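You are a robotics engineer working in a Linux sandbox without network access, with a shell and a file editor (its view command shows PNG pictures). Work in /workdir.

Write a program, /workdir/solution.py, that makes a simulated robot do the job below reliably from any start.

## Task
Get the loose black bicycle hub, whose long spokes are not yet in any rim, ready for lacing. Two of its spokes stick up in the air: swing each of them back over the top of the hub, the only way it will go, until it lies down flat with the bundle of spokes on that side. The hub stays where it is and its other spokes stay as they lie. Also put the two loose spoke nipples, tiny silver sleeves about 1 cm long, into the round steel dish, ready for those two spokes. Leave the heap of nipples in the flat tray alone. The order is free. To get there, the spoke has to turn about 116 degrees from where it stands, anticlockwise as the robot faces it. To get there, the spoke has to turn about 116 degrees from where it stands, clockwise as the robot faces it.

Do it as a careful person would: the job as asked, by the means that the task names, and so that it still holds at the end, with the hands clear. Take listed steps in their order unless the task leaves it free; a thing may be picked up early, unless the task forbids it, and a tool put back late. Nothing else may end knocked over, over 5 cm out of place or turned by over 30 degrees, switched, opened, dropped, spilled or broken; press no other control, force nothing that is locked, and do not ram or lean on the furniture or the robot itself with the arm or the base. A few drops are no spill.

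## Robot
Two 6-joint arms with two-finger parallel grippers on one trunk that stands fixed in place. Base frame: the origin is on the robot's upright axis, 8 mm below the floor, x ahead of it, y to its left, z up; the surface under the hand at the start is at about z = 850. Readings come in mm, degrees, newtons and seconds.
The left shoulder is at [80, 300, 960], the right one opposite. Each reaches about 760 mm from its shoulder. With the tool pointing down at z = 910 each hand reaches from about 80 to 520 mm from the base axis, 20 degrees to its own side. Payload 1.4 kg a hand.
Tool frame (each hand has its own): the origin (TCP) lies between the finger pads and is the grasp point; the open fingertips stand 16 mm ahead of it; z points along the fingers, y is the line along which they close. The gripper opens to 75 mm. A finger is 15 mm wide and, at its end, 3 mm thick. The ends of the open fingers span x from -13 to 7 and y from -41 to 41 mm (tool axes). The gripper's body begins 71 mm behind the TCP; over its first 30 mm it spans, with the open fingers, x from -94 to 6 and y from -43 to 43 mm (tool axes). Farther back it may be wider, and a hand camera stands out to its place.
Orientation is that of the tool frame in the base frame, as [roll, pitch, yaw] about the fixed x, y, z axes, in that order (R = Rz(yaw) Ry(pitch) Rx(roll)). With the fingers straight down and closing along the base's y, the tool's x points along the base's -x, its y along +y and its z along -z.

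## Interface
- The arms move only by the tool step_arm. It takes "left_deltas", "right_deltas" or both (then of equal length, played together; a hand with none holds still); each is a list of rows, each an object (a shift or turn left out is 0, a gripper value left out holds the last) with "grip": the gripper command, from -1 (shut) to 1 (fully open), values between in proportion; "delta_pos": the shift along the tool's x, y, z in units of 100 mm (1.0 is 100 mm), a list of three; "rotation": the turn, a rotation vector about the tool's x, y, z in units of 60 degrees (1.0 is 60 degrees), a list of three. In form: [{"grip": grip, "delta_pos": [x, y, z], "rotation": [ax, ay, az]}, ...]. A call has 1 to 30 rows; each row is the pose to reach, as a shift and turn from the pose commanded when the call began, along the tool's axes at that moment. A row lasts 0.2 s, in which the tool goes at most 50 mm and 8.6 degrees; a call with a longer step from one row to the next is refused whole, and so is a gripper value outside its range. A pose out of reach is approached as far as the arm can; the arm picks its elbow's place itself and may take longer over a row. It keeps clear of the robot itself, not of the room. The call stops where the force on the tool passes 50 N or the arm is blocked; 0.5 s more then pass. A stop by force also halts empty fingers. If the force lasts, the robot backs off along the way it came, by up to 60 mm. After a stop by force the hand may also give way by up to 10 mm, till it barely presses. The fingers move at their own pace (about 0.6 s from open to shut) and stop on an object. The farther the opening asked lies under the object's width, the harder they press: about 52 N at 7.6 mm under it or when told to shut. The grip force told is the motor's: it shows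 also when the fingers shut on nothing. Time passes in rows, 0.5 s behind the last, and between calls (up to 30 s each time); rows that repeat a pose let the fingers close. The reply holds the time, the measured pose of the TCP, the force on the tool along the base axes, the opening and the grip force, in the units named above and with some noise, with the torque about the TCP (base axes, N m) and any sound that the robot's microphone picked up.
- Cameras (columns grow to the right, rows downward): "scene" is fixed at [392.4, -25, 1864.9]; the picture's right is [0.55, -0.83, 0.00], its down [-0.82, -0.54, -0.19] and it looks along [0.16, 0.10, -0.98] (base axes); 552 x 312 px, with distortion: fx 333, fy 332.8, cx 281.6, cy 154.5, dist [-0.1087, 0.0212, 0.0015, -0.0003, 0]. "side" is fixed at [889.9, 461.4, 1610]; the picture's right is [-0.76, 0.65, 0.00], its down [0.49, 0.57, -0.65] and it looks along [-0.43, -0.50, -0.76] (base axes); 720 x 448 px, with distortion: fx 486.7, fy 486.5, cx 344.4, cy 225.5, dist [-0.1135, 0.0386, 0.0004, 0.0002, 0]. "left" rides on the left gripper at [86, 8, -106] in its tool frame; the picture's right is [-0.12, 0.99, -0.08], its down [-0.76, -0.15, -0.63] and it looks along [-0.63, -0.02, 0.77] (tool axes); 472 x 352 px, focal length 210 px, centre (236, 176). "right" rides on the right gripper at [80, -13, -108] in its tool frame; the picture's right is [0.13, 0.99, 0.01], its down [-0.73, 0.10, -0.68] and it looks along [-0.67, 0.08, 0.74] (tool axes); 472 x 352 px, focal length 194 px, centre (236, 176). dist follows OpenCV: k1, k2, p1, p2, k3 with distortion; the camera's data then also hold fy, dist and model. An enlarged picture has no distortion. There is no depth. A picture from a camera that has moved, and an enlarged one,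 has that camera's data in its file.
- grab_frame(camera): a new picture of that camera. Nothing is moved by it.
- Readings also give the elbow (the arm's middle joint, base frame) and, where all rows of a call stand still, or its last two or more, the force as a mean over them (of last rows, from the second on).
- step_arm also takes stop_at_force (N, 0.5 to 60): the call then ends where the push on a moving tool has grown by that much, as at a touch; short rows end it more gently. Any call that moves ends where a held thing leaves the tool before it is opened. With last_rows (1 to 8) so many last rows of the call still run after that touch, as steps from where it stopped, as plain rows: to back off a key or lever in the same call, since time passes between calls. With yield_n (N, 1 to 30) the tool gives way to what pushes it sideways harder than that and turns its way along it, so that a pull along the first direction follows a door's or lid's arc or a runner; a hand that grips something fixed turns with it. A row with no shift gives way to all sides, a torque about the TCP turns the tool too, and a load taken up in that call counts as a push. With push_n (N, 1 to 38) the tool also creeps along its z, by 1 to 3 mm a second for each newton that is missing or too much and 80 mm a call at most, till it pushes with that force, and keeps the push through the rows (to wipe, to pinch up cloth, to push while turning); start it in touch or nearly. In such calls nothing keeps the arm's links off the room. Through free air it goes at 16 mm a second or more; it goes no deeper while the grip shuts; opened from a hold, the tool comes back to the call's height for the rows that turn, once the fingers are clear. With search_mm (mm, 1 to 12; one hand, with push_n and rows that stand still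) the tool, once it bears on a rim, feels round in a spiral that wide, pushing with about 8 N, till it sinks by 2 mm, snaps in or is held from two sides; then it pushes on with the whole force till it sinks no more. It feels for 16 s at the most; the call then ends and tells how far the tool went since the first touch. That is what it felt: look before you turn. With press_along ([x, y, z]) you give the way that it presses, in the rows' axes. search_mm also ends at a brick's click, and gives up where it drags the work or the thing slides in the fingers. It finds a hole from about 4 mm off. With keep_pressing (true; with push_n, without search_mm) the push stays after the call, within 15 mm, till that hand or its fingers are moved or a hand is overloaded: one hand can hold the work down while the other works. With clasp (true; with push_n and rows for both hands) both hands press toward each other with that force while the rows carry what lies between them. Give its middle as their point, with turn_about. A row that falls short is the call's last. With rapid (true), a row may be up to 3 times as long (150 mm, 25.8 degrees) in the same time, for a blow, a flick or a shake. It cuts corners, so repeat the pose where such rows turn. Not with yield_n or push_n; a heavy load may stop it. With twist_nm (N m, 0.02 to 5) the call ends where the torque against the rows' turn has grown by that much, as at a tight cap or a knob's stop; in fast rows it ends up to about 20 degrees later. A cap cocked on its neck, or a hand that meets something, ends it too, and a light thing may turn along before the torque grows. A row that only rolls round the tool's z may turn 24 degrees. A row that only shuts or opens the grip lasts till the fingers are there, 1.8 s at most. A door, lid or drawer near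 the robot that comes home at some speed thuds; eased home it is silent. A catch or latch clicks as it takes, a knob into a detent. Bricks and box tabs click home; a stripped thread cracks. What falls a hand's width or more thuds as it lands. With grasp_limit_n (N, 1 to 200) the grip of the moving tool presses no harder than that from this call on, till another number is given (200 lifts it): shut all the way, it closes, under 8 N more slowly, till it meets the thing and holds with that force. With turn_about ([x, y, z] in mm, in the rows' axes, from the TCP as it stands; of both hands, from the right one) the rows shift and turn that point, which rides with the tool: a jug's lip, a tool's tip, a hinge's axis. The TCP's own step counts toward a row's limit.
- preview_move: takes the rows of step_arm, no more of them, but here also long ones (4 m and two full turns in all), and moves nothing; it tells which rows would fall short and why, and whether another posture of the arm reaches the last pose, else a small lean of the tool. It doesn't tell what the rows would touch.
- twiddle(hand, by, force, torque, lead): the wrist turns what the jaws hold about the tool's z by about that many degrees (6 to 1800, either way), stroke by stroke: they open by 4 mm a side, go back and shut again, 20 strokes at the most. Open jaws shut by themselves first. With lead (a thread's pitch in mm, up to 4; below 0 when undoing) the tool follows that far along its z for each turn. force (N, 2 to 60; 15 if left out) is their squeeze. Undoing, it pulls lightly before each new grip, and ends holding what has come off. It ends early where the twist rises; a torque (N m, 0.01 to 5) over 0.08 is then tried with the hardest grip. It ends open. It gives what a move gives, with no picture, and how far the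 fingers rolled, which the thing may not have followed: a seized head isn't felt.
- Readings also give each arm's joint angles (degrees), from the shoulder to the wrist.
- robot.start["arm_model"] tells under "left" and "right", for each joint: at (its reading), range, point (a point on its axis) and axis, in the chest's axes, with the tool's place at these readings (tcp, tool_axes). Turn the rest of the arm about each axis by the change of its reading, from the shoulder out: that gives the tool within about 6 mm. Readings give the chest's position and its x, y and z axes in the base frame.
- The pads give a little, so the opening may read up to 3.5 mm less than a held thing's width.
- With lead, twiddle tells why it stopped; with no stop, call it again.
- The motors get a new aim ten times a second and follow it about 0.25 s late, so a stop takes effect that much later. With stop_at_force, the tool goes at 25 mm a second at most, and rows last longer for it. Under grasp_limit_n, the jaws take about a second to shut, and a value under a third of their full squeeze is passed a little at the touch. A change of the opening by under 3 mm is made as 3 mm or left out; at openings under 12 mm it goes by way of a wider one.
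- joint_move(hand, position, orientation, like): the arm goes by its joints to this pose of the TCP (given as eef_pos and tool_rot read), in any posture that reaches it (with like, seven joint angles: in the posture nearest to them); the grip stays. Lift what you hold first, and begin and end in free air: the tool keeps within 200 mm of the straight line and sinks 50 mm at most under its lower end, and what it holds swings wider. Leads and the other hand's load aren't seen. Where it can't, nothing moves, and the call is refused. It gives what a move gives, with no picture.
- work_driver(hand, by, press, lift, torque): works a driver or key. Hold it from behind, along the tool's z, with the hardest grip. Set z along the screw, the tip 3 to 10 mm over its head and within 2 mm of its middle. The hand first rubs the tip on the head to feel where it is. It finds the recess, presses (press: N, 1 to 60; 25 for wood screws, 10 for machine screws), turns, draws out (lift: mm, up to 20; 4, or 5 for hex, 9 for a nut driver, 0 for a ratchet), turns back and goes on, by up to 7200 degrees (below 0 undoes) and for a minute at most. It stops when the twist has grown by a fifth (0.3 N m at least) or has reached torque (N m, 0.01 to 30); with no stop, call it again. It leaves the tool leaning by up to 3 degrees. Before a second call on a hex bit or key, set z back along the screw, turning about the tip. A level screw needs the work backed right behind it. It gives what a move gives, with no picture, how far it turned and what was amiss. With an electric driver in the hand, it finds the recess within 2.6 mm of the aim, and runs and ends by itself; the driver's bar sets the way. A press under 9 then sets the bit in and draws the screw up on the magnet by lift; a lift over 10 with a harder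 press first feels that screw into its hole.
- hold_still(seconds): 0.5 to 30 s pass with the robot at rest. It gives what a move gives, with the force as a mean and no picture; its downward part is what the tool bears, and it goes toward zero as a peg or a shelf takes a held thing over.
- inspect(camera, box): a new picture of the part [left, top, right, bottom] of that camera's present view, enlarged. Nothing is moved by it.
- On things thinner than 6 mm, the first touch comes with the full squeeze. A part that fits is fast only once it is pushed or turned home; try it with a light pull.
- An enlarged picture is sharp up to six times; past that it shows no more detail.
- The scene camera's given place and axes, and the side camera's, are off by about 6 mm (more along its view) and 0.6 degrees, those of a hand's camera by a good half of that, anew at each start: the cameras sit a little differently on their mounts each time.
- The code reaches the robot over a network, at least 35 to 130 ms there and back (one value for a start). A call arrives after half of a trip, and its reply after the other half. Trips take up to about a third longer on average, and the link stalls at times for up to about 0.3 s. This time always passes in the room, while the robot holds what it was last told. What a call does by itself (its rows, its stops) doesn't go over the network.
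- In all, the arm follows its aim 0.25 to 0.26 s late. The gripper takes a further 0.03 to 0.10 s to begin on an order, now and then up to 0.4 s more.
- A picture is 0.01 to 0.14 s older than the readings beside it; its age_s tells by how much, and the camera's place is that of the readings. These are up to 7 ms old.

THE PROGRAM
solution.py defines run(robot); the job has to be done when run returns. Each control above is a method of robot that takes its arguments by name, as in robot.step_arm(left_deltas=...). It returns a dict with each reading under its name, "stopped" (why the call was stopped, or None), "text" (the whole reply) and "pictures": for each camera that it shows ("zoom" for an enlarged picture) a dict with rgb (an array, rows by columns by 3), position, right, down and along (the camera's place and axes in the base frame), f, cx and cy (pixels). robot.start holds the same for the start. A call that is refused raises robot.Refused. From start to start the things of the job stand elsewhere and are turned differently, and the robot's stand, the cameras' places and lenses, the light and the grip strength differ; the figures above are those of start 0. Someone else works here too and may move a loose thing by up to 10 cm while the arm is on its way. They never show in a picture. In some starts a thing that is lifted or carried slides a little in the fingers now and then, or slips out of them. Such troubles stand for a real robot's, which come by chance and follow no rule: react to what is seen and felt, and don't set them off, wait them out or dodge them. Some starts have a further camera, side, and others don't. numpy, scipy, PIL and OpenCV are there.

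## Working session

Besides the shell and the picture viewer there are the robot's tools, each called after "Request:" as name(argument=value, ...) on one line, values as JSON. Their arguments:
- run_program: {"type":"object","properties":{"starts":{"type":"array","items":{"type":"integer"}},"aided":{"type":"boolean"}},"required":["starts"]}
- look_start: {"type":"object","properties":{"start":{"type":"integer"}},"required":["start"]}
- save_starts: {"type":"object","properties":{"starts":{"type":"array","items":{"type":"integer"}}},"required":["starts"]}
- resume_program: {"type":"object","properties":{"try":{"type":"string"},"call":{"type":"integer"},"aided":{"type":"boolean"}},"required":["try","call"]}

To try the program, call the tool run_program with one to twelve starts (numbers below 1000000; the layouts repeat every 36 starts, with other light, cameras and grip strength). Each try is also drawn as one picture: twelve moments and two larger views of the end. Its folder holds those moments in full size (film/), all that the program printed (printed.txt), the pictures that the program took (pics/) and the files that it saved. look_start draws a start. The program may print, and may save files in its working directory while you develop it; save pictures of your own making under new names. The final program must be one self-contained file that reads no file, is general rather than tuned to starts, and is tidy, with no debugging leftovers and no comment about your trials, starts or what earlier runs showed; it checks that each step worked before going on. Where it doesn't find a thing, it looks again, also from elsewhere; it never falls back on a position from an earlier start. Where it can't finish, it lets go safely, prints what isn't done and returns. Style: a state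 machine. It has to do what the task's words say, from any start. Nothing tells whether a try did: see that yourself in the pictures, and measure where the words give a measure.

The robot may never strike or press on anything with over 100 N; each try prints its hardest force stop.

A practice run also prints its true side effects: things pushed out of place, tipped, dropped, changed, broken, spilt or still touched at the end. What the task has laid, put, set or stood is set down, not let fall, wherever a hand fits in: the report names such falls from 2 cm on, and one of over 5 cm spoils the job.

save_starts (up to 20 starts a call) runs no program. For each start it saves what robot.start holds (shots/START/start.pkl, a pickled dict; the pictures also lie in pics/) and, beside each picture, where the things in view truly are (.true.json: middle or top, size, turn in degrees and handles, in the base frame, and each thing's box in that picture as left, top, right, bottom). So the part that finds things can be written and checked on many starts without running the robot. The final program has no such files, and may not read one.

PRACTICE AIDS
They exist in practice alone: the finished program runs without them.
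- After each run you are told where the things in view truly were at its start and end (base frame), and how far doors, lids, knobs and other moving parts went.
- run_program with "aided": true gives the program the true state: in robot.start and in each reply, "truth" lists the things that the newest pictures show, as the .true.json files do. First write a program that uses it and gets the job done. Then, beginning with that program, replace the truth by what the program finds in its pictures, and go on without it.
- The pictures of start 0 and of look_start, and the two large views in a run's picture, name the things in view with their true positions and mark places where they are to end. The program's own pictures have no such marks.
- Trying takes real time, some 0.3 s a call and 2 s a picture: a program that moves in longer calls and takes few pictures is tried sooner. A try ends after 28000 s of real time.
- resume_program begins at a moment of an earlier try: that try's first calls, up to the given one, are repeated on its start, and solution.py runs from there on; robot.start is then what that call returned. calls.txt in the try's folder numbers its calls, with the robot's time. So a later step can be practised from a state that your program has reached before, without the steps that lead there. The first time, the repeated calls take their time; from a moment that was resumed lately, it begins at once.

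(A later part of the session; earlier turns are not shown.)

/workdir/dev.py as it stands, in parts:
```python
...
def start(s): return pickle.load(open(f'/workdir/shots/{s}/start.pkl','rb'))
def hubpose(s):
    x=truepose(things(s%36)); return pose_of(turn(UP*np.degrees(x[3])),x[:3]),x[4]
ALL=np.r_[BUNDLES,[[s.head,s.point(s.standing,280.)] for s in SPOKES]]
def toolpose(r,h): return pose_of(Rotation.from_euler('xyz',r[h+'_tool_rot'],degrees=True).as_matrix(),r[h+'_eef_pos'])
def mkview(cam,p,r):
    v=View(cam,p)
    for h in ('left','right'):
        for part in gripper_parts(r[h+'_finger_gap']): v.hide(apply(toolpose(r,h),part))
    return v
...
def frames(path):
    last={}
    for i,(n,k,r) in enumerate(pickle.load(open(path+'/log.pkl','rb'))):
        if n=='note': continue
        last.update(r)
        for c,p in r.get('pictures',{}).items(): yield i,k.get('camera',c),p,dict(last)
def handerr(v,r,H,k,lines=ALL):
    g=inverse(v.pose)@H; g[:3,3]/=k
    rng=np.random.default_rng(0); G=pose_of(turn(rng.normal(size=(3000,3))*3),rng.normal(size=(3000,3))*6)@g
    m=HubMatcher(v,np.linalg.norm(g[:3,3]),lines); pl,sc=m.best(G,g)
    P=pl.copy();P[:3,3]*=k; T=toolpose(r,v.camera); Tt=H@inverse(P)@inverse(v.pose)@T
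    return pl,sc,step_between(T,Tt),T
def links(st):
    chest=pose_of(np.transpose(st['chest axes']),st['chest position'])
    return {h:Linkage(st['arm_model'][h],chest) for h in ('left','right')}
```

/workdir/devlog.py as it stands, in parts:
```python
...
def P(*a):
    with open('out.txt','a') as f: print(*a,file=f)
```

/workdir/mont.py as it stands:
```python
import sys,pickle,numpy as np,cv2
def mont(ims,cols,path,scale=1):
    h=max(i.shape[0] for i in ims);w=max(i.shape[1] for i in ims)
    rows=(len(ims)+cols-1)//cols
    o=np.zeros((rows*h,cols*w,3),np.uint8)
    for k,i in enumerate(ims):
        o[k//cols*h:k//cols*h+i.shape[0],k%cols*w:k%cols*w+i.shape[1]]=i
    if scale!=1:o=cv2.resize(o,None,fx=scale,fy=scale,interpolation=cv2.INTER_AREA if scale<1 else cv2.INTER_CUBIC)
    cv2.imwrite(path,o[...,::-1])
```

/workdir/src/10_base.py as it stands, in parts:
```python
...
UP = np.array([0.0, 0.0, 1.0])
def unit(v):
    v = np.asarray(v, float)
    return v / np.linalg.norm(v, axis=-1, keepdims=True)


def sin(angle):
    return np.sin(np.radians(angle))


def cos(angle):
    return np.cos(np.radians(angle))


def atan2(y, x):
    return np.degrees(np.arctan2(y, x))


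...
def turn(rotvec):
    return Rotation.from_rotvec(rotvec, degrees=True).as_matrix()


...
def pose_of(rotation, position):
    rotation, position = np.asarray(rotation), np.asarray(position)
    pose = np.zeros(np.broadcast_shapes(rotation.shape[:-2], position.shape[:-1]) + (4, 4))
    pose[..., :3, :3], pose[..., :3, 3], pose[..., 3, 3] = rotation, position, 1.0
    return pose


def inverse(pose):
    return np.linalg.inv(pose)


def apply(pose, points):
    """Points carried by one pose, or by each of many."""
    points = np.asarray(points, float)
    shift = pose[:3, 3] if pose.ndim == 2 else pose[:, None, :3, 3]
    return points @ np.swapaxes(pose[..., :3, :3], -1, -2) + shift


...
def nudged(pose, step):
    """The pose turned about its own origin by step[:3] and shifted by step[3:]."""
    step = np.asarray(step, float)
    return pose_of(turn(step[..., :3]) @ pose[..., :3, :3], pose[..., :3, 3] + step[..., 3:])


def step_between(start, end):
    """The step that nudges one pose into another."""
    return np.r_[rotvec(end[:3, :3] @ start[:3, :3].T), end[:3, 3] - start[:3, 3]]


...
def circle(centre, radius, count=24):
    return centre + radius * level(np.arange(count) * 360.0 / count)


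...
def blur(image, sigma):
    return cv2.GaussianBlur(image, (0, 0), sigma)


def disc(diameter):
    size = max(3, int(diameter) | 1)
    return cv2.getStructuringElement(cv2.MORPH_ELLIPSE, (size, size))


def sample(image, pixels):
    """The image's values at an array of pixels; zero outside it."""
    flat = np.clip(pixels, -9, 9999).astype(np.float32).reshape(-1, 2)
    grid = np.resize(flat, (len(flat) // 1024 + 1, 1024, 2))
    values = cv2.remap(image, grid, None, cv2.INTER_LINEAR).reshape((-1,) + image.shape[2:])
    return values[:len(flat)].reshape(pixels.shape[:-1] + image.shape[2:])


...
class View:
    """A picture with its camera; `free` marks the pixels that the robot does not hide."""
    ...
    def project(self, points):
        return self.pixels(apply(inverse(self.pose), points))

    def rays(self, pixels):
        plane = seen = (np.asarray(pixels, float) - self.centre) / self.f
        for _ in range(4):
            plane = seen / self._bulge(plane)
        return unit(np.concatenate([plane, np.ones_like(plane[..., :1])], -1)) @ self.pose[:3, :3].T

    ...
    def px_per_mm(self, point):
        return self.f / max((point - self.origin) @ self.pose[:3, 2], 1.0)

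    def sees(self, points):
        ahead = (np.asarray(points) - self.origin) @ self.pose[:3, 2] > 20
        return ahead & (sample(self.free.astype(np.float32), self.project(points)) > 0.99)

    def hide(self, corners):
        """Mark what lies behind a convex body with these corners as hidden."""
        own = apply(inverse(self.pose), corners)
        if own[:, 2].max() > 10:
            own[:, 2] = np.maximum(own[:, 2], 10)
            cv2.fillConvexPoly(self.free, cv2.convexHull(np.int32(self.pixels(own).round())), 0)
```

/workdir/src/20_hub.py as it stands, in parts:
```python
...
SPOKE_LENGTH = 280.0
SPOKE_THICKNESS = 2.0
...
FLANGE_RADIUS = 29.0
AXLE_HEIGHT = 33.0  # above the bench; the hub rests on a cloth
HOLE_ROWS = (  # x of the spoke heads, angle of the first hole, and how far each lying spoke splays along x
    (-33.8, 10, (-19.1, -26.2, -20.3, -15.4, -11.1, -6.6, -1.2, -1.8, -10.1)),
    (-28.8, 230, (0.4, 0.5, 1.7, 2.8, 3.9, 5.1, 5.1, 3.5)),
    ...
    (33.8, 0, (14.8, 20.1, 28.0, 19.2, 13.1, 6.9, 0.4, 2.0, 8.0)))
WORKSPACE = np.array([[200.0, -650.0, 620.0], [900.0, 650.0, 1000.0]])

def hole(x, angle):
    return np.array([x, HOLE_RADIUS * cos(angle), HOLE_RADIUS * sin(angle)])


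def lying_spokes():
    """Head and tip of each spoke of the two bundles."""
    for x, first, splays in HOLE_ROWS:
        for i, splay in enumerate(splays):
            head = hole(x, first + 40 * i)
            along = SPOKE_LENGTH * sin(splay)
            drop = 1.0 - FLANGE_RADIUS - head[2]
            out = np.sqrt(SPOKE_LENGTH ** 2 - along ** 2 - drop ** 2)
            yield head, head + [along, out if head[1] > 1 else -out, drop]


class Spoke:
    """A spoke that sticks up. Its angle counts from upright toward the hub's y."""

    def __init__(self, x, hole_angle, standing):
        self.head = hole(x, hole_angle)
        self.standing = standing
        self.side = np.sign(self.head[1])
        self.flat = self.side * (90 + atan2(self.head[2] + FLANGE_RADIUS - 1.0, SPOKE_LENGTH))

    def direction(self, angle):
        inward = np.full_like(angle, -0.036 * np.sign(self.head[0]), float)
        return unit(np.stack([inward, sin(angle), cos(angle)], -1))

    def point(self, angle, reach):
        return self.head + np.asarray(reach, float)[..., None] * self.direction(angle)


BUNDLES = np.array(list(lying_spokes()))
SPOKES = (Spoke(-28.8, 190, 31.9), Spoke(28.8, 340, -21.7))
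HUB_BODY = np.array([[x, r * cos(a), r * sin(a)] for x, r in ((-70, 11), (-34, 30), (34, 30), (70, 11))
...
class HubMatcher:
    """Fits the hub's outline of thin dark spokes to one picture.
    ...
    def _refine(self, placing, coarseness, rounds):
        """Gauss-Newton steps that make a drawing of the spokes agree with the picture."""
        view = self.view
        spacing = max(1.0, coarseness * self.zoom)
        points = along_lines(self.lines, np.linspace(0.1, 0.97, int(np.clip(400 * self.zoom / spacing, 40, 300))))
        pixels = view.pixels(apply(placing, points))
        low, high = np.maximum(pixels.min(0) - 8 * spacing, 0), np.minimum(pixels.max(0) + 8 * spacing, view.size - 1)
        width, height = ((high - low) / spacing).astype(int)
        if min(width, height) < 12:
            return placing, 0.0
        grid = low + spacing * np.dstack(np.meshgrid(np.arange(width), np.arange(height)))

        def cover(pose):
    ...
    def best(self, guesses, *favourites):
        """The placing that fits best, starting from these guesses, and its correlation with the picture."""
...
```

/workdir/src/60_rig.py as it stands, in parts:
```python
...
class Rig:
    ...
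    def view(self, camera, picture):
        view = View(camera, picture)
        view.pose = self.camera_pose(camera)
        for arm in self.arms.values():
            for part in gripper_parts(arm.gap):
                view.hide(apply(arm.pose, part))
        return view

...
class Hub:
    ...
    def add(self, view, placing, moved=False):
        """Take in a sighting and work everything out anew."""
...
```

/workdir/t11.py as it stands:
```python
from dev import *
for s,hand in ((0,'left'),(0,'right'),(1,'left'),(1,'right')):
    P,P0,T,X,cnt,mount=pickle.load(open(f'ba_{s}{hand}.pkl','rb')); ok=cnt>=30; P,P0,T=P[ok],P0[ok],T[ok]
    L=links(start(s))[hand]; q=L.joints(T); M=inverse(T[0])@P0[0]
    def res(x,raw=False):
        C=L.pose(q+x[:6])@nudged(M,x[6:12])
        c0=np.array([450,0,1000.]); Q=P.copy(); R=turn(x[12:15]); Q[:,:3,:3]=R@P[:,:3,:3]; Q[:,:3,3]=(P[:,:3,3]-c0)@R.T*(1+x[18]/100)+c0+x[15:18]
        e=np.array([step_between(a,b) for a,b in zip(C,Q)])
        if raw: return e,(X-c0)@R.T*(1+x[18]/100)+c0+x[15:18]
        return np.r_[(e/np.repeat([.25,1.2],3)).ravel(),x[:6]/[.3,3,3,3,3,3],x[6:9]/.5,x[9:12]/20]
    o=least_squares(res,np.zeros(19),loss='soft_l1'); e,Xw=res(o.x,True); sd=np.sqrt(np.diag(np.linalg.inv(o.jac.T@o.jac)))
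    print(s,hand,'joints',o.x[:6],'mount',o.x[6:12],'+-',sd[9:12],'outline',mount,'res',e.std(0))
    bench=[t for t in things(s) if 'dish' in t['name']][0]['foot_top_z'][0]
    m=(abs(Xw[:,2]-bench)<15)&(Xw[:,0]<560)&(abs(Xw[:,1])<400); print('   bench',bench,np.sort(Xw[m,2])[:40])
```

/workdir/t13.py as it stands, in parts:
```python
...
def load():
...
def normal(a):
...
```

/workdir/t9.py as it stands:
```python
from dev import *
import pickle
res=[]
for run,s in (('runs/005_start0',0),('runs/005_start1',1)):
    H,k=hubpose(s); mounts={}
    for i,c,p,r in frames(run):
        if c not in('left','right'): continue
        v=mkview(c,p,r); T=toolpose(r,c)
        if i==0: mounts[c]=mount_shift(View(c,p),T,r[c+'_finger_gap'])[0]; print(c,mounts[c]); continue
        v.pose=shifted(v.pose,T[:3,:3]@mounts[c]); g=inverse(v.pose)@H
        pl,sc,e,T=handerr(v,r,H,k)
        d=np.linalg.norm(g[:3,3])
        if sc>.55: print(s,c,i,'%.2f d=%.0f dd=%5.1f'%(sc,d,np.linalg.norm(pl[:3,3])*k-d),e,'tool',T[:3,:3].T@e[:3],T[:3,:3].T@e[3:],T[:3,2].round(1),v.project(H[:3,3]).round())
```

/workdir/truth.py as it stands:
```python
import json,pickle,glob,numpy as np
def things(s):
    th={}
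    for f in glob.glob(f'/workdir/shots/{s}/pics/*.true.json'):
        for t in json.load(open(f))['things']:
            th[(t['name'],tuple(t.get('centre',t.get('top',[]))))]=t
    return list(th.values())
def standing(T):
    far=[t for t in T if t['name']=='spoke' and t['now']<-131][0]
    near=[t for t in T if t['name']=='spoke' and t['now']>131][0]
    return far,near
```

```bash
cd /workdir && python - <<'E'
s=open('src/20_hub.py').read()
a=s.index('    (-33.8, 10,'); b=s.index('WORKSPACE =')
s=s[:a]+'''    (-33.8, 10, (-19.1, -26.2, -20.2, -15.4, -11.0, -6.7, -1.1, -1.8, -10.0)),
    (-28.8, 230, (0.3, 0.6, 1.6, 2.8, 4.0, 5.2, 5.1, 3.5)),
    (28.8, 20, (-3.5, -5.0, -5.1, -4.0, -2.8, -1.7, -0.5, -0.4)),
    (33.8, 0, (15.1, 19.4, 27.3, 19.7, 13.5, 7.2, 0.5, 2.2, 8.5)))
'''+s[b:]
s=s.replace("drop = 1.0 - FLANGE_RADIUS - head[2]","drop = (1.0 - FLANGE_RADIUS if x + along > CLOTH_EDGE else 1.0 - AXLE_HEIGHT) - head[2]")
s=s.replace("AXLE_HEIGHT = 33.0  # above the bench; the hub rests on a cloth","AXLE_HEIGHT = 33.5  # above the bench; the hub rests on a cloth\nCLOTH_EDGE = -60.0")
s=s.replace("np.linspace(0.1, 0.97,","np.linspace(0.1, 1.0,")
open('src/20_hub.py','w').write(s)
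E
python t9.py | awk '{print}' > /tmp/o.txt; python - <<'E'
import re,numpy as np
D={}
for l in open('/tmp/o.txt'):
    m=re.match(r'(\d) (\w+) \d+ ([\d.]+) d=(\d+) dd= *(-?[\d.]+)',l)
    if m: D.setdefault(m[1]+m[2],[]).append([float(m[3]),float(m[5])])
for k,v in D.items(): v=np.array(v); print(k,len(v),v.mean(0).round(2),v.std(0).round(2))
E
```

```text
0left 20 [0.66 3.76] [0.06 3.73]
0right 11 [ 0.63 11.75] [0.04 3.12]
1left 20 [0.74 9.64] [0.05 3.52]
1right 21 [0.64 8.35] [0.05 4.21]
```

```bash
cd /workdir && cat > t14.py <<'E'
from dev import *
S={}
for run,s in (('runs/005_start0',0),('runs/005_start1',1)):
    H,k=hubpose(s)
    for i,c,p,r in frames(run):
        if c in('left','right'):
            v=mkview(c,p,r); pl,sc,e,T=handerr(v,r,H,k); S.setdefault((s,c),[]).append((pl,sc))
pickle.dump(S,open('pl005.pkl','wb'))
out={'scene':[],'side':[]}
for s in range(0,36):
    st=start(s); H,k=hubpose(s)
    for c in out:
        v=mkview(c,st['pictures'][c],st); g=inverse(v.pose)@H; g[:3,3]/=k
        m=HubMatcher(v,np.linalg.norm(g[:3,3]),ALL); rng=np.random.default_rng(0)
        pl,sc=m.best(pose_of(turn(rng.normal(size=(500,3))*.7),rng.normal(size=(500,3))*6)@g,g)
        if sc>.6: out[c].append(apply(v.pose,pl[:3,3]*k)-H[:3,3])
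for c in out: a=np.array(out[c]); print(c,len(a),a.mean(0),a.std(0))
E
python t14.py; cat >> t11.py <<'E'
    S=pickle.load(open('pl005.pkl','rb'))[s,hand]; S=[a for a,b in zip(S,ok) if b]; H,k=hubpose(s); x=o.x
    c0=np.array([450,0,1000.]); Q=P.copy(); R=turn(x[12:15]); Q[:,:3,:3]=R@P[:,:3,:3]; Q[:,:3,3]=(P[:,:3,3]-c0)@R.T*(1+x[18]/100)+c0+x[15:18]
    def r2(y): return np.concatenate([step_between(q,nudged(H,y[:6])@inverse(pose_of(pl[:3,:3],pl[:3,3]*k*(1+y[6]/100))))/np.repeat([.3,2],3) for q,(pl,sc) in zip(Q,S) if sc>.55])
    o2=least_squares(r2,np.zeros(7),loss='soft_l1'); print('   hub vs truth',o2.x,(o2.fun.reshape(-1,6)*np.repeat([.3,2],3)).std(0),'scale sd',sd[18])
E
python t11.py | grep -v bench
```

```text
scene 36 [ 2.1  0.9 -1.2] [7.8 5.7 8.3]
side 36 [-0.5 -0.1 -1.1] [4.  3.7 3.7]
0 left joints [-0.   0.6  0.4 -0.1 -2.5 -3.2] mount [-0.2  0.2 -0.1 -2.2  0.1  5.4] +- [0.9 1.3 2.2] outline [-1.6  0.8  5. ] res [0.1 0.1 0.1 0.5 1.  0.7]
   hub vs truth [ -0.2   0.7  -0.7  -3.9 -11.   -6.5  -1.5] [0.1 0.2 0.3 1.5 1.7 1.9] scale sd 0.4824990227622587
0 right joints [ 0.  -0.   0.2 -1.8  0.9 -0.2] mount [-0.2  0.  -0.   2.4 -2.9 -4.5] +- [1.  1.3 2. ] outline [ 2.2 -1.4 -3.2] res [0.3 0.2 0.2 2.6 1.4 1.7]
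   hub vs truth [ 0.1  0.4 -0.3  2.6  4.3 -1.  -1.8] [0.3 0.4 0.4 2.7 3.  3.9] scale sd 0.5806346322797045
1 left joints [-0.   0.  -0.4 -2.6 -0.4  0.1] mount [-0.3  0.3 -0.  -2.2  2.2  8.5] +- [1.1 1.3 2.6] outline [-3.4  1.8 10. ] res [0.2 0.1 0.2 1.1 1.5 1.5]
   hub vs truth [-0.8  0.1 -0.4 12.5 -2.6 -0.5 -0.4] [0.3 0.2 0.5 1.8 3.1 2.8] scale sd 0.6382424519050562
1 right joints [-0.   0.8 -0.5 -2.4  2.6 -3.5] mount [-0.2 -0.3 -0.1  3.7 -3.5 -0.9] +- [0.8 1.3 1.8] outline [ 2.6 -2.4  2.4] res [0.1 0.1 0.1 0.8 0.9 0.7]
   hub vs truth [ 0.2  0.7  0.7  5.5 10.1 -4.4 -0.7] [0.3 0.2 0.4 1.9 2.5 1.9] scale sd 0.5101754940690526
```

```bash
cd /workdir
python - <<'E'
from dev import *
ims=[]
for s in (0,1,17):
    st=start(s)
    for c in ('scene','side'):
        v=View(c,st['pictures'][c]); im=np.uint8(v.rgb).copy()
        ims.append(cv2.resize(im,(720,430)))
        print(s,c,v.origin)
mont(ims,2,'v/a.png')
D={}
for s in range(40):
    H,k=hubpose(s)
    for t in things(s):
        if t['name'] in('spoke',): continue
        c=apply(inverse(H),t['centre']) if 'centre' in t else None
        if c is not None: D.setdefault(t['name'],[]).append(np.r_[c[:2]/k,t.get('size',[0,0,0])])
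for n,a in D.items(): a=np.array(a); print(n,len(a),a.min(0),a.max(0))
print(links(start(0))['left'].limits, links(start(0))['left'].lengths, links(start(0))['left'].knuckle, links(start(0))['left'].foot)
E
```

```text
0 scene [ 392.4  -25.  1864.9]
0 side [ 889.9  461.4 1610. ]
1 scene [ 465.  -679.4 1155.2]
1 side [1150.9  289.9 1712.5]
17 scene [ 588.2  229.1 1773.2]
17 side [1386.3  123.4 1559.6]
spoke nipple 36 [-190.2 -131.2    6.     6.    11. ] [-173.5  145.6    6.     6.    13. ]
steel parts dish 40 [-290.2  -28.8  131.   127.    36. ] [-186.8  149.   172.   168.    49. ]
rear axle nut 7 [-328.4 -767.8   16.    14.     8. ] [-244.9 -656.1   18.    16.    10. ]
spoked rear hub 4 [ -0.2  -0.4  53.   52.  168. ] [  0.4   0.3  55.   54.  173. ]
front axle nut 5 [-253.9 -779.6   14.    12.     8. ] [-222.9 -751.9   15.    13.     9. ]
spoke key 4 [-145.1 -731.3   37.    37.     8. ] [-141.9 -730.7   39.    39.     9. ]
tiny yellow leaf 1 [-31.9 505.6   9.   12.    2. ] [-31.9 505.6   9.   12.    2. ]
reflector bag 4 [  -8.7 -537.   178.   101.    50. ] [  -3.4 -513.7  204.   116.    58. ]
spanner 3 [-215.3 -835.9  182.    32.     9. ] [-203.4 -812.8  189.    33.    10. ]
sponge 1 [-277.7 -961.4    0.     0.     0. ] [-277.7 -961.4    0.     0.     0. ]
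[[-173.   148. ]
 [ -88.   118. ]
 [  12.   161.2]
 [ -74.2  101.8]
 [ -88.    88. ]
 [-118.   118. ]] [ 20.  264.  252.2  74.1] [ -44.     0.  -166.3] [ 59.9 300.  960. ]
```

View /workdir/v/a.png

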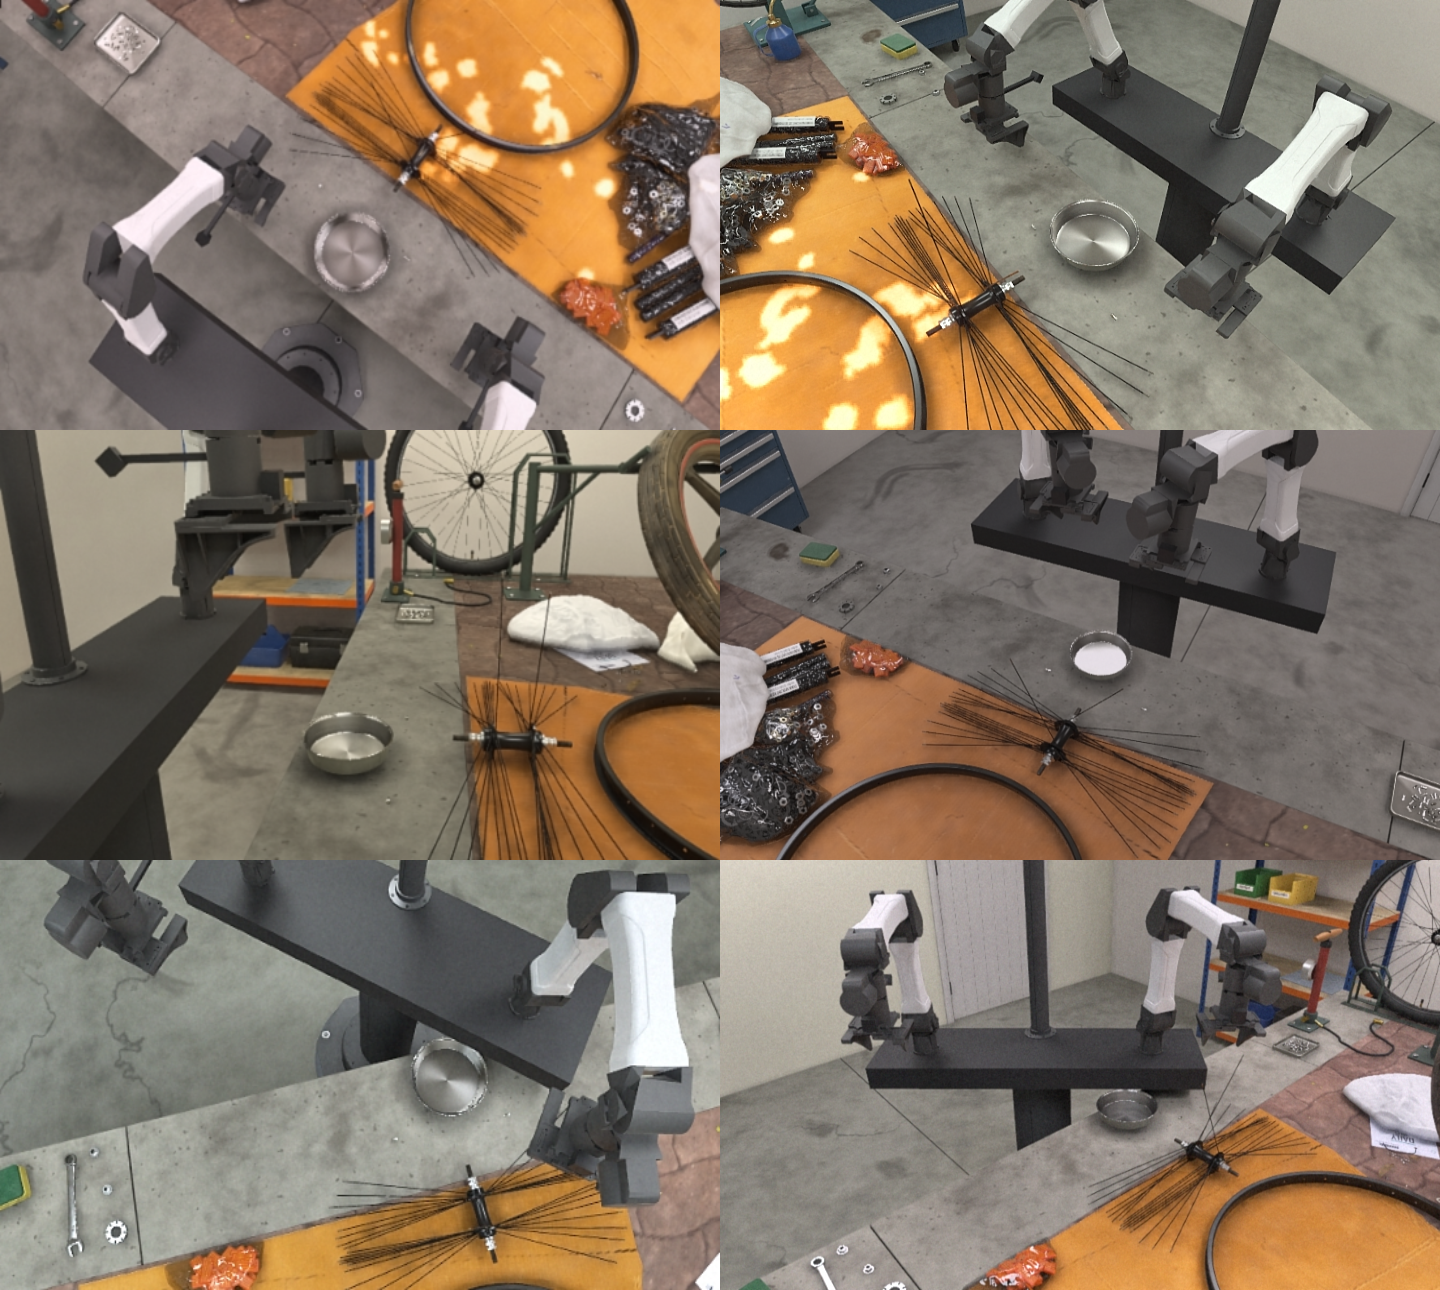

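```bash
cd /workdir && python - <<'E'
from dev import *
V=[View('side',start(s)['pictures']['side']) for s in (0,1,17)]
def tri(px):
    o=np.array([v.origin for v in V]); d=np.array([v.rays((np.array(p)-[720,430*i])*v.size/[720,430]) for i,(v,p) in enumerate(zip(V,px))])
    A=np.eye(3)-d[:,:,None]*d[:,None]; x=np.linalg.solve(A.sum(0),(A@o[...,None]).sum(0))[:,0]; return x,np.linalg.norm((A@(x-o)[...,None])[...,0],axis=1)
print(tri([(1053,88),(972,525),(867,1068)])); print(tri([(1340,276),(1325,614),(1207,1068)])); print(tri([(1330,294),(1319,633),(1205,1089)])); print(tri([(1228,128),(1172,525),(1040,1033)]))
for s in range(36):
    H,k=hubpose(s); d=[t for t in things(s) if 'dish' in t['name']][0]
    print(s,H[:3,3],'%.0f %.2f'%(atan2(H[1,0],H[0,0]),k),'dish',d['centre'][:2],d['size'],'%.3f'%(d['size'][2]/d['size'][0]),d['foot_top_z'][0],'%.1f'%((H[2,3]-d['foot_top_z'][0])/k),start(s)['pictures']['scene']['position'],[t['centre'][:2] for t in things(s) if t['name']=='spoke nipple'])
E
```

```text
(array([ 175.9, -421.4,  855.6]), array([5. , 8.7, 4.4]))
(array([180.3, 428.4, 864.4]), array([2.5, 6. , 4.5]))
(array([168.7, 434.2, 793.2]), array([2.2, 5.8, 4.2]))
(array([-27.4,  13.3, 856.2]), array([ 9.5, 15. ,  7. ]))
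0 [725.1  42.8 884.5] -3 1.03 dish [465.0, 55.0] [169.0, 165.0, 49.0] 0.290 850.0 33.4 [ 392.4  -25.  1864.9] [[525.0, -56.0]]
1 [623.7  16.9 772.1] -3 0.90 dish [387.0, 6.0] [132.0, 129.0, 39.0] 0.295 742.0 33.4 [ 465.  -679.4 1155.2] []
2 [569.6 107.5 751.9] 2 0.90 dish [328.0, 179.0] [134.0, 130.0, 37.0] 0.276 722.0 33.4 [ 471.9 -251.2 1752.6] []
3 [696.4 -14.8 878.3] 4 1.02 dish [451.0, 1.0] [166.0, 162.0, 47.0] 0.283 844.0 33.5 [ 244.   172.  1793.2] [[512.0, -138.0]]
4 [598.3  71.7 761.6] 6 0.89 dish [339.0, 72.0] [139.0, 136.0, 38.0] 0.273 732.0 33.1 [ 669.3  -33.5 1731. ] []
5 [659.9  39.2 874.2] -4 1.03 dish [379.0, 153.0] [154.0, 150.0, 47.0] 0.305 840.0 33.3 [ 915.6 -636.7 1180.9] []
6 [610.7  36.3 781.4] -6 0.92 dish [357.0, 145.0] [138.0, 135.0, 42.0] 0.304 751.0 33.2 [ 487.7  109.4 1772.7] [[464.0, 163.0]]
7 [553.4  54.4 768.1] -1 0.91 dish [295.0, 57.0] [149.0, 145.0, 43.0] 0.289 738.0 32.9 [ 698.7 -576.3 1144.2] []
8 [567.5  92.1 754.9] 6 0.89 dish [388.0, 82.0] [131.0, 127.0, 36.0] 0.275 725.0 33.5 [ 564.1  177.5 1627.2] []
9 [559.9  -6.4 766.7] -4 0.91 dish [385.0, 14.0] [140.0, 136.0, 38.0] 0.271 737.0 32.5 [ 826.8  573.2 1055.4] [[408.0, 114.0]]
10 [571.2  16.  762.8] -1 0.91 dish [365.0, 7.0] [144.0, 140.0, 41.0] 0.285 733.0 32.9 [ 628.5 -258.9 1957.8] []
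11 [687.8  -1.2 880.5] -1 1.03 dish [463.0, 38.0] [169.0, 165.0, 44.0] 0.260 846.0 33.5 [ 296.7 -210.1 1805.8] [[493.0, -107.0]]
12 [609.8  46.1 789.6] -5 0.93 dish [350.0, 62.0] [142.0, 138.0, 43.0] 0.303 759.0 33.0 [ 659.7  -77.4 2022.8] []
13 [632.6  81.5 776.8] 1 0.91 dish [389.0, 83.0] [146.0, 143.0, 43.0] 0.295 747.0 32.9 [ 676.9 -615.1 1058.8] [[473.0, 189.0]]
14 [635.7 -35.6 763.7] -6 0.89 dish [447.0, -42.0] [145.0, 142.0, 40.0] 0.276 734.0 33.2 [ 720.9  -62.2 1613.5] [[459.0, -135.0]]
15 [666.  -39.5 884.4] -4 1.03 dish [474.0, -22.0] [152.0, 148.0, 43.0] 0.283 850.0 33.3 [ 346.9 -171.4 1830.5] [[464.0, -135.0], [494.0, 123.0]]
16 [588.9  92.6 845.5] 2 0.99 dish [317.0, 125.0] [160.0, 156.0, 44.0] 0.275 813.0 32.8 [ 360.6 -189.7 1803.8] [[404.0, -17.0], [407.0, 231.0]]
17 [424.8 388.8 778.3] 42 0.92 dish [230.0, 229.0] [151.0, 148.0, 42.0] 0.278 748.0 32.9 [ 588.2  229.1 1773.2] [[232.0, 364.0]]
18 [620.8  94.5 760.3] 1 0.89 dish [433.0, 86.0] [145.0, 141.0, 41.0] 0.283 731.0 32.8 [ 496.2   58.5 1669. ] []
19 [676.5  40.4 839.8] 0 1.00 dish [402.0, 70.0] [146.0, 142.0, 46.0] 0.315 807.0 32.9 [ 232.9   -1.  1756.8] [[488.0, -66.0]]
20 [611.6 -57.2 770.6] -6 0.91 dish [409.0, -54.0] [137.0, 133.0, 37.0] 0.270 740.0 33.7 [ 476.9  204.8 1637.2] []
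21 [573.2  22.9 782.4] -1 0.92 dish [389.0, 29.0] [138.0, 134.0, 44.0] 0.319 752.0 33.0 [ 672.7   -5.4 1632.1] [[401.0, -94.0]]
22 [626.4  66.  857.2] 4 1.00 dish [379.0, 58.0] [149.0, 145.0, 47.0] 0.315 824.0 33.1 [1045.2 -457.6 1202.4] [[445.0, -52.0], [438.0, 199.0]]
23 [690.5  -1.7 868.5] 7 1.02 dish [450.0, -29.0] [160.0, 156.0, 46.0] 0.287 835.0 33.0 [ 508.2  136.8 1831.3] [[493.0, 124.0]]
24 [676.7 -35.4 878.6] -4 1.03 dish [433.0, 27.0] [159.0, 155.0, 44.0] 0.277 845.0 32.6 [ 964.7 -553.5 1354.7] [[475.0, -130.0], [505.0, 127.0]]
25 [582.1  81.4 765.8] 1 0.90 dish [383.0, 94.0] [144.0, 141.0, 41.0] 0.285 736.0 33.1 [ 437.2  114.7 1669.2] [[418.0, -39.0]]
26 [550.6  21.2 769.6] -4 0.92 dish [356.0, 28.0] [147.0, 143.0, 38.0] 0.259 739.0 33.4 [ 623.2  122.7 1627. ] [[374.0, -87.0]]
27 [561.3 -28.2 765.8] -4 0.91 dish [368.0, -33.0] [151.0, 147.0, 42.0] 0.278 736.0 32.9 [ 759.8 -630.5 1051.5] []
28 [681.1 -10.9 870.4] -4 1.03 dish [387.0, 57.0] [162.0, 158.0, 43.0] 0.265 836.0 33.5 [1070.7 -492.2 1242. ] [[480.0, -106.0], [509.0, 150.0]]
29 [591.7 -67.5 867.6] -5 1.02 dish [320.0, 107.0] [161.0, 157.0, 42.0] 0.261 834.0 32.8 [ 458.2  292.7 1766. ] [[391.0, -160.0], [422.0, 94.0]]
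30 [561.4  61.7 782.4] -0 0.92 dish [311.0, 94.0] [155.0, 152.0, 39.0] 0.252 752.0 32.9 [ 437.1  -13.3 1688.5] [[390.0, -58.0]]
31 [726.5  25.3 867.2] -2 1.03 dish [437.0, 51.0] [172.0, 167.0, 47.0] 0.273 833.0 33.4 [ 291.6 -157.8 1801.3] [[529.0, -76.0], [550.0, 181.0]]
32 [637.4  23.1 867.2] -3 1.03 dish [346.0, 140.0] [172.0, 168.0, 44.0] 0.256 833.0 33.2 [ 383.2   71.3 1827.7] [[438.0, -75.0]]
33 [607.8  31.7 864.9] -1 1.03 dish [325.0, 87.0] [153.0, 149.0, 49.0] 0.320 831.0 33.0 [ 228.7  128.6 1795.8] [[411.0, -73.0], [428.0, 185.0]]
34 [590.7  86.2 857.4] 4 1.02 dish [381.0, 73.0] [159.0, 155.0, 45.0] 0.283 824.0 32.9 [ 271.3    3.5 1826.8] [[399.0, 220.0]]
35 [584.8   2.4 791.8] -6 0.93 dish [374.0, 27.0] [143.0, 139.0, 41.0] 0.287 761.0 33.2 [ 613.4 -344.7 1756.1] []
```

```bash
cd /workdir
sed -i 's/AXLE_HEIGHT = 33.5/AXLE_HEIGHT = 33.2/' src/20_hub.py
cat > src/35_dish.py <<'E'


# ---------------------------------------------------------------- finding the dish

DISH_RADII = np.arange(68.0, 90.0, 1.5)  # nominal, like the hub's sizes
DISH_HEIGHT = 44.5


class Dish:
    def __init__(self, centre, radius, height):
        self.centre, self.radius, self.height = centre, radius, height  # the centre is that of its foot


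def from_above(view, middle, half, mm):
    """The picture redrawn on the level square round `middle`: its points, colours and where it is seen."""
    steps = np.arange(-half, half + mm / 2, mm)
    points = middle + np.dstack([*np.meshgrid(steps, steps), np.zeros((len(steps),) * 2)])
    soft = blur(view.rgb, max(0.3, 0.35 * mm * view.px_per_mm(middle)))
    return points, sample(soft, view.project(points)), view.sees(points)


def find_dish(view, middle, half, scale):
    """The roundest rim near a point on the bench, and what share of a full ring of edges it shows."""
    mm, height = 2.0, DISH_HEIGHT * scale
    points, colours, seen = from_above(view, middle + height * UP, half, mm)
    light = blur(np.log(colours.mean(-1) + 15.0), 0.7)
    slope = (cv2.Sobel(light, -1, 1, 0) + 1j * cv2.Sobel(light, -1, 0, 1)) / 8
    edges = slope ** 2 / (blur(np.abs(slope) ** 2, 1.0) + 0.012 ** 2) * cv2.erode(np.uint8(seen), disc(7))
    edges /= np.maximum(1.0, np.abs(edges))
    offsets = np.add.outer(1j * np.arange(-54, 55), np.arange(-54, 55)) * mm
    best = (None, 0.0)
    for radius in DISH_RADII * scale:
        ring = np.exp(-0.5 * ((np.abs(offsets) - radius) / 2.0) ** 2)
        ring = ring / ring.sum() * np.exp(2j * np.angle(offsets))
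        scores = sum(cv2.filter2D(np.float32(part(edges)), -1, part(ring), borderType=cv2.BORDER_CONSTANT)
                     for part in (np.real, np.imag))
        if scores.max() > best[1]:
            best = (Dish(points.reshape(-1, 3)[scores.argmax()] - height * UP, radius + 2.0, height), scores.max())
    return best
E
cat > t15.py <<'E'
from dev import *
A=[]
def one(v,s,tag):
    H,k=hubpose(s); d=[t for t in things(s) if 'dish' in t['name']][0]
    t0=time.time(); D,sc=find_dish(v,apply(H,np.array([-230,40,-33.2])*k),330,k); dt=time.time()-t0
    e=D.centre[:2]-d['centre'][:2]
    v.hide(np.r_[circle(np.array(d['centre'])+25*UP,100),circle(np.array(d['centre'])-22*UP,90)]); _,sc2=find_dish(v,apply(H,np.array([-230,40,-33.2])*k),330,k)
    A.append([sc,sc2,np.linalg.norm(e),D.radius-d['size'][0]/2,dt])
    if sc<.55 or A[-1][2]>15: print(s,tag,'%.2f %.2f'%(sc,sc2),e,A[-1][3])
for s in range(36):
    st=start(s)
    for c in('scene','side'): one(mkview(c,st['pictures'][c],st),s,c)
print(np.percentile(A,[0,10,50,90,100],axis=0).round(2).tolist())
E
python t15.py
```

```text
4 scene 0.53 0.25 [-0.8 10.8] -0.09305469997585192
4 side 0.56 0.23 [ 17.2 -13.2] -2.771476367526489
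5 scene 0.50 0.37 [14.2 -1.2] 3.9837287890781
6 scene 0.49 0.29 [5.8 5.9] 0.8804339204718303
7 scene 0.53 0.25 [ 17.3 -28.7] -10.379342987866721
8 side 0.51 0.28 [ 25.8 -19.1] -0.20723882164729446
9 scene 0.55 0.31 [35.2 23.3] -1.6865622368186735
10 scene 0.36 0.29 [-7.4  9.5] -1.5961906673551312
11 scene 0.52 0.28 [-1.  -2.5] -0.23179249043027994
13 scene 0.57 0.32 [-15.5   2.4] -1.150906010185011
16 scene 0.55 0.31 [  9.1 -12. ] -10.709843461500427
17 scene 0.45 0.25 [44.6  5.4] -10.832673077037015
17 side 0.54 0.31 [62.6 -2.6] -1.1561005374618532
20 side 0.60 0.29 [16.1 45.4] 4.840382555939371
21 side 0.59 0.27 [  3.  -25.4] 1.1874700303938681
24 side 0.56 0.25 [16.5 14.5] -4.327784638895494
25 scene 0.54 0.42 [-22.5  -8.3] 6.05703839663137
26 side 0.64 0.31 [ 22.6 -22.9] 8.661998039618481
27 scene 0.55 0.31 [12.1 -8.2] 1.684260681672754
27 side 0.67 0.38 [12.1 13.8] -10.544504609924616
28 side 0.57 0.28 [ 7.2 13.1] 3.1631994279490527
29 scene 0.57 0.21 [-19.6  -5.1] -7.422780842553138
29 side 0.68 0.28 [14.4 -5.1] -2.8206587388335578
30 scene 0.52 0.25 [18.4  6.3] -0.28960611975780637
32 scene 0.56 0.35 [23.3  1.3] -14.013068344097178
33 scene 0.55 0.26 [-0.8  7.7] 0.11101512074047548
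35 scene 0.52 0.29 [ 0.6 -9.7] 10.418297686402667
[[0.36, 0.21, 0.82, -14.01, 0.13], [0.52, 0.24, 3.02, -3.31, 0.13], [0.61, 0.29, 9.47, -0.22, 0.13], [0.69, 0.37, 25.44, 3.19, 0.14], [0.72, 0.45, 62.62, 11.66, 0.15]]
```

```bash
cd /workdir && python - <<'E'
s=open('src/20_hub.py').read()
a=s.index('class Spoke:'); b=s.index('BUNDLES = ')
s=s[:a]+'''class Spoke:
    """A spoke to be laid. Its angle counts from upright toward the side it is to lie on, its splay toward x."""

    def __init__(self, name, x, hole_angle, stop):
        self.name, self.head = name, hole(x, hole_angle)
        self.side = np.sign(self.head[1])
        self.stop = stop  # the angle at which it leans on the flange
        self.splay = -2.0 * np.sign(x)

    def direction(self, angle, splay):
        return np.stack(np.broadcast_arrays(sin(splay), cos(splay) * sin(angle) * self.side,
                                            cos(splay) * cos(angle)), -1)

    def point(self, angle, splay, reach=SPOKE_LENGTH):
        return self.head + np.asarray(reach, float)[..., None] * self.direction(angle, splay)


'''+s[b:]
s=s.replace('SPOKES = (Spoke(-28.8, 190, 31.9), Spoke(28.8, 340, -21.7))','SPOKES = (Spoke("near", -28.8, 190, -31.9), Spoke("far", 28.8, 340, -21.7))')
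s+='''

def spoke_evidence(view, placing, spoke, angles, splays):
    """For each stance of a spoke, the share of its visible length that shows as a thin dark line (NaN if hidden)."""
    own = apply(placing, spoke.point(angles[..., None], splays[..., None], np.linspace(70, 275, 36)))
    pixels = view.pixels(own)
    width = SPOKE_THICKNESS * view.f / np.maximum(own[..., 2:], 30)
    aside = unit(np.gradient(pixels, axis=-2) + 1e-6)[..., ::-1] * [-1, 1] * (2.0 + 0.7 * width)
    light = blur(np.log(view.rgb.mean(-1) + 12.0), 0.7)
    ridge = np.minimum(sample(light, pixels + aside), sample(light, pixels - aside)) - sample(light, pixels)
    seen = (sample(cv2.erode(view.free, disc(9)), pixels) > 0) & (own[..., 2] > 30)
    shown = (np.clip(ridge / 0.08, 0, 1) * seen).sum(-1) / np.maximum(seen.sum(-1), 1)
    return np.where(seen.mean(-1) > 0.4, shown, np.nan)
'''
open('src/20_hub.py','w').write(s)
s=open('dev.py').read().replace("s.point(s.standing,280.)","s.point(s.stop,s.splay)"); open('dev.py','w').write(s)
E
sed -n 1,400p runs/006_start1/calls.txt | head -30; python - <<'E'
import pickle
L=pickle.load(open('/workdir/runs/006_start1/log.pkl','rb'))
print(L[5][0],L[5][2]['text']); print([k for k in L[5][2]]); print(L[6][0],[k for k in L[6][2]]); print(L[1][0],[k for k in L[1][2]])
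for run in ('005_start0','005_start1','004_start1'):
    L=pickle.load(open(f'/workdir/runs/{run}/log.pkl','rb'))
    seen=set()
    for e in L:
        if e[0]=='note': continue
        t=e[2].get('text','').split('\nt:')[0][:330]
        import re
        key=re.sub(r'[-\d.]+','#',t)[:90]
        if key not in seen and e[0] in('step_arm','joint_move'): seen.add(key); print(run,e[0],e[2].get('stopped'),repr(t))
E
```

```text
1 0.5 s inspect
2 2.9 s step_arm
3 4.9 s step_arm
4 7.7 s step_arm
5 7.8 s grab_frame
6 11.3 s step_arm
7 11.4 s grab_frame
8 15.6 s step_arm
9 16.6 s step_arm
10 16.7 s grab_frame
11 19.2 s step_arm
12 19.3 s grab_frame
13 19.3 s inspect
14 20.9 s step_arm
15 21.0 s inspect
16 22.6 s step_arm
17 22.7 s inspect
18 24.3 s step_arm
19 24.4 s inspect
20 26.0 s step_arm
21 26.1 s inspect
22 27.6 s step_arm
23 27.7 s inspect
24 27.8 s grab_frame
25 29.2 s step_arm
26 29.3 s inspect
27 30.5 s step_arm
28 30.6 s inspect
29 31.8 s step_arm
30 31.8 s inspect
grab_frame taken
['stopped', 'text', 'taken', 'truth', 'pictures']
step_arm ['stopped', 'text', 't', 'left_eef_pos', 'left_tool_rot', 'left_ft_force', 'left_torque', 'left_finger_gap', 'left_finger_force', 'left_joint angles', 'left_elbow', 'right_eef_pos', 'right_tool_rot', 'right_ft_force', 'right_torque', 'right_finger_gap', 'right_finger_force', 'right_joint angles', 'right_elbow', "right joints allow a turn about the tool's z of", 'chest position', 'chest axes', 'truth', 'pictures']
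inspect ['stopped', 'text', '1.38 times; it has an f, cx and cy of its own', 'truth', 'pictures']
005_start0 step_arm None 't: 1.0\nleft_eef_pos: [369.5, 301.1, 922.3]\nleft_tool_rot: [-179.6, 0.2, -179.9]\nleft_ft_force: [-1.2, -0.9, -0.4]\nleft_torque: [0.01, -0.05, 0.04]\nleft_finger_gap: 0.0\nleft_finger_force: 35.7\nleft_joint angles: [-0.4, 18.7, 0.0, 95.9, 65.2, 89.6, -0.3]\nleft_elbow: [165.0, 301.1, 1209.9]\nright_eef_pos: [395.8, -302.5, 884.4]\nrigh'
005_start1 step_arm None 't: 1.5\nleft_eef_pos: [279.8, 124.9, 1025.4]\nleft_tool_rot: [179.8, -0.9, 179.5]\nleft_ft_force: [-0.1, 0.9, -1.4]\nleft_torque: [-0.01, -0.02, -0.04]\nleft_finger_gap: 0.0\nleft_finger_force: 40.0\nleft_joint angles: [33.5, 11.5, 0.0, 81.8, 87.6, 89.7, 33.0]\nleft_elbow: [120.1, 260.0, 1218.9]\nleft hand out of reach, approached as far'
004_start1 step_arm None 't: 2.1\nleft_eef_pos: [302.1, 299.1, 998.5]\nleft_tool_rot: [180.0, -0.1, -179.7]\nleft_ft_force: [3.2, -0.6, 0.8]\nleft_torque: [0.02, -0.05, 0.06]\nleft_finger_gap: 75.0\nleft_finger_force: 0.0\nleft_joint angles: [0.2, 3.2, 0.0, 97.2, 79.7, 90.0, 0.5]\nleft_elbow: [95.1, 300.0, 1223.9]\nright_eef_pos: [247.4, -111.7, 1023.2]\nright_too'
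004_start1 step_arm None 't: 4.3\nleft_eef_pos: [302.2, 299.1, 998.4]\nleft_tool_rot: [179.9, -0.1, -179.7]\nleft_ft_force: [3.6, -0.3, 1.9]\nleft_mean force: [3.32, -0.24, 1.58]\nleft_torque: [0.01, -0.01, 0.06]\nleft_finger_gap: 75.0\nleft_finger_force: 0.0\nleft_joint angles: [0.2, 3.2, 0.0, 97.2, 79.7, 90.1, 0.5]\nleft_elbow: [95.1, 300.0, 1223.9]\nright_eef_p'
```

```bash
cd /workdir && python - <<'E'
import pickle,re
seen=set()
for run in ('005_start0','005_start1','004_start1','006_start1'):
    L=pickle.load(open(f'/workdir/runs/{run}/log.pkl','rb'))
    for e in L:
        if e[0]=='note': continue
        for l in e[2].get('text','').split('\n'):
            key=re.sub(r'[-\d.]+','#',l).replace('left','right')[:70]
            if key not in seen and not re.match(r'(left_|right_|t:|chest)',l): seen.add(key); print(run,e[0],e[2].get('stopped'),l[:400])
E
```

```text
005_start0 step_arm None left joints allow a turn about the tool's z of: [120.0, -120.0]
005_start0 grab_frame None taken
005_start0 step_arm None right hand out of reach, approached as far as the arm can: row 14 (row 14: the arm can't take that pose from this posture; short by 4.0 mm and 4.0 degrees)
004_start1 inspect None 2.43 times; it has an f, cx and cy of its own
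```

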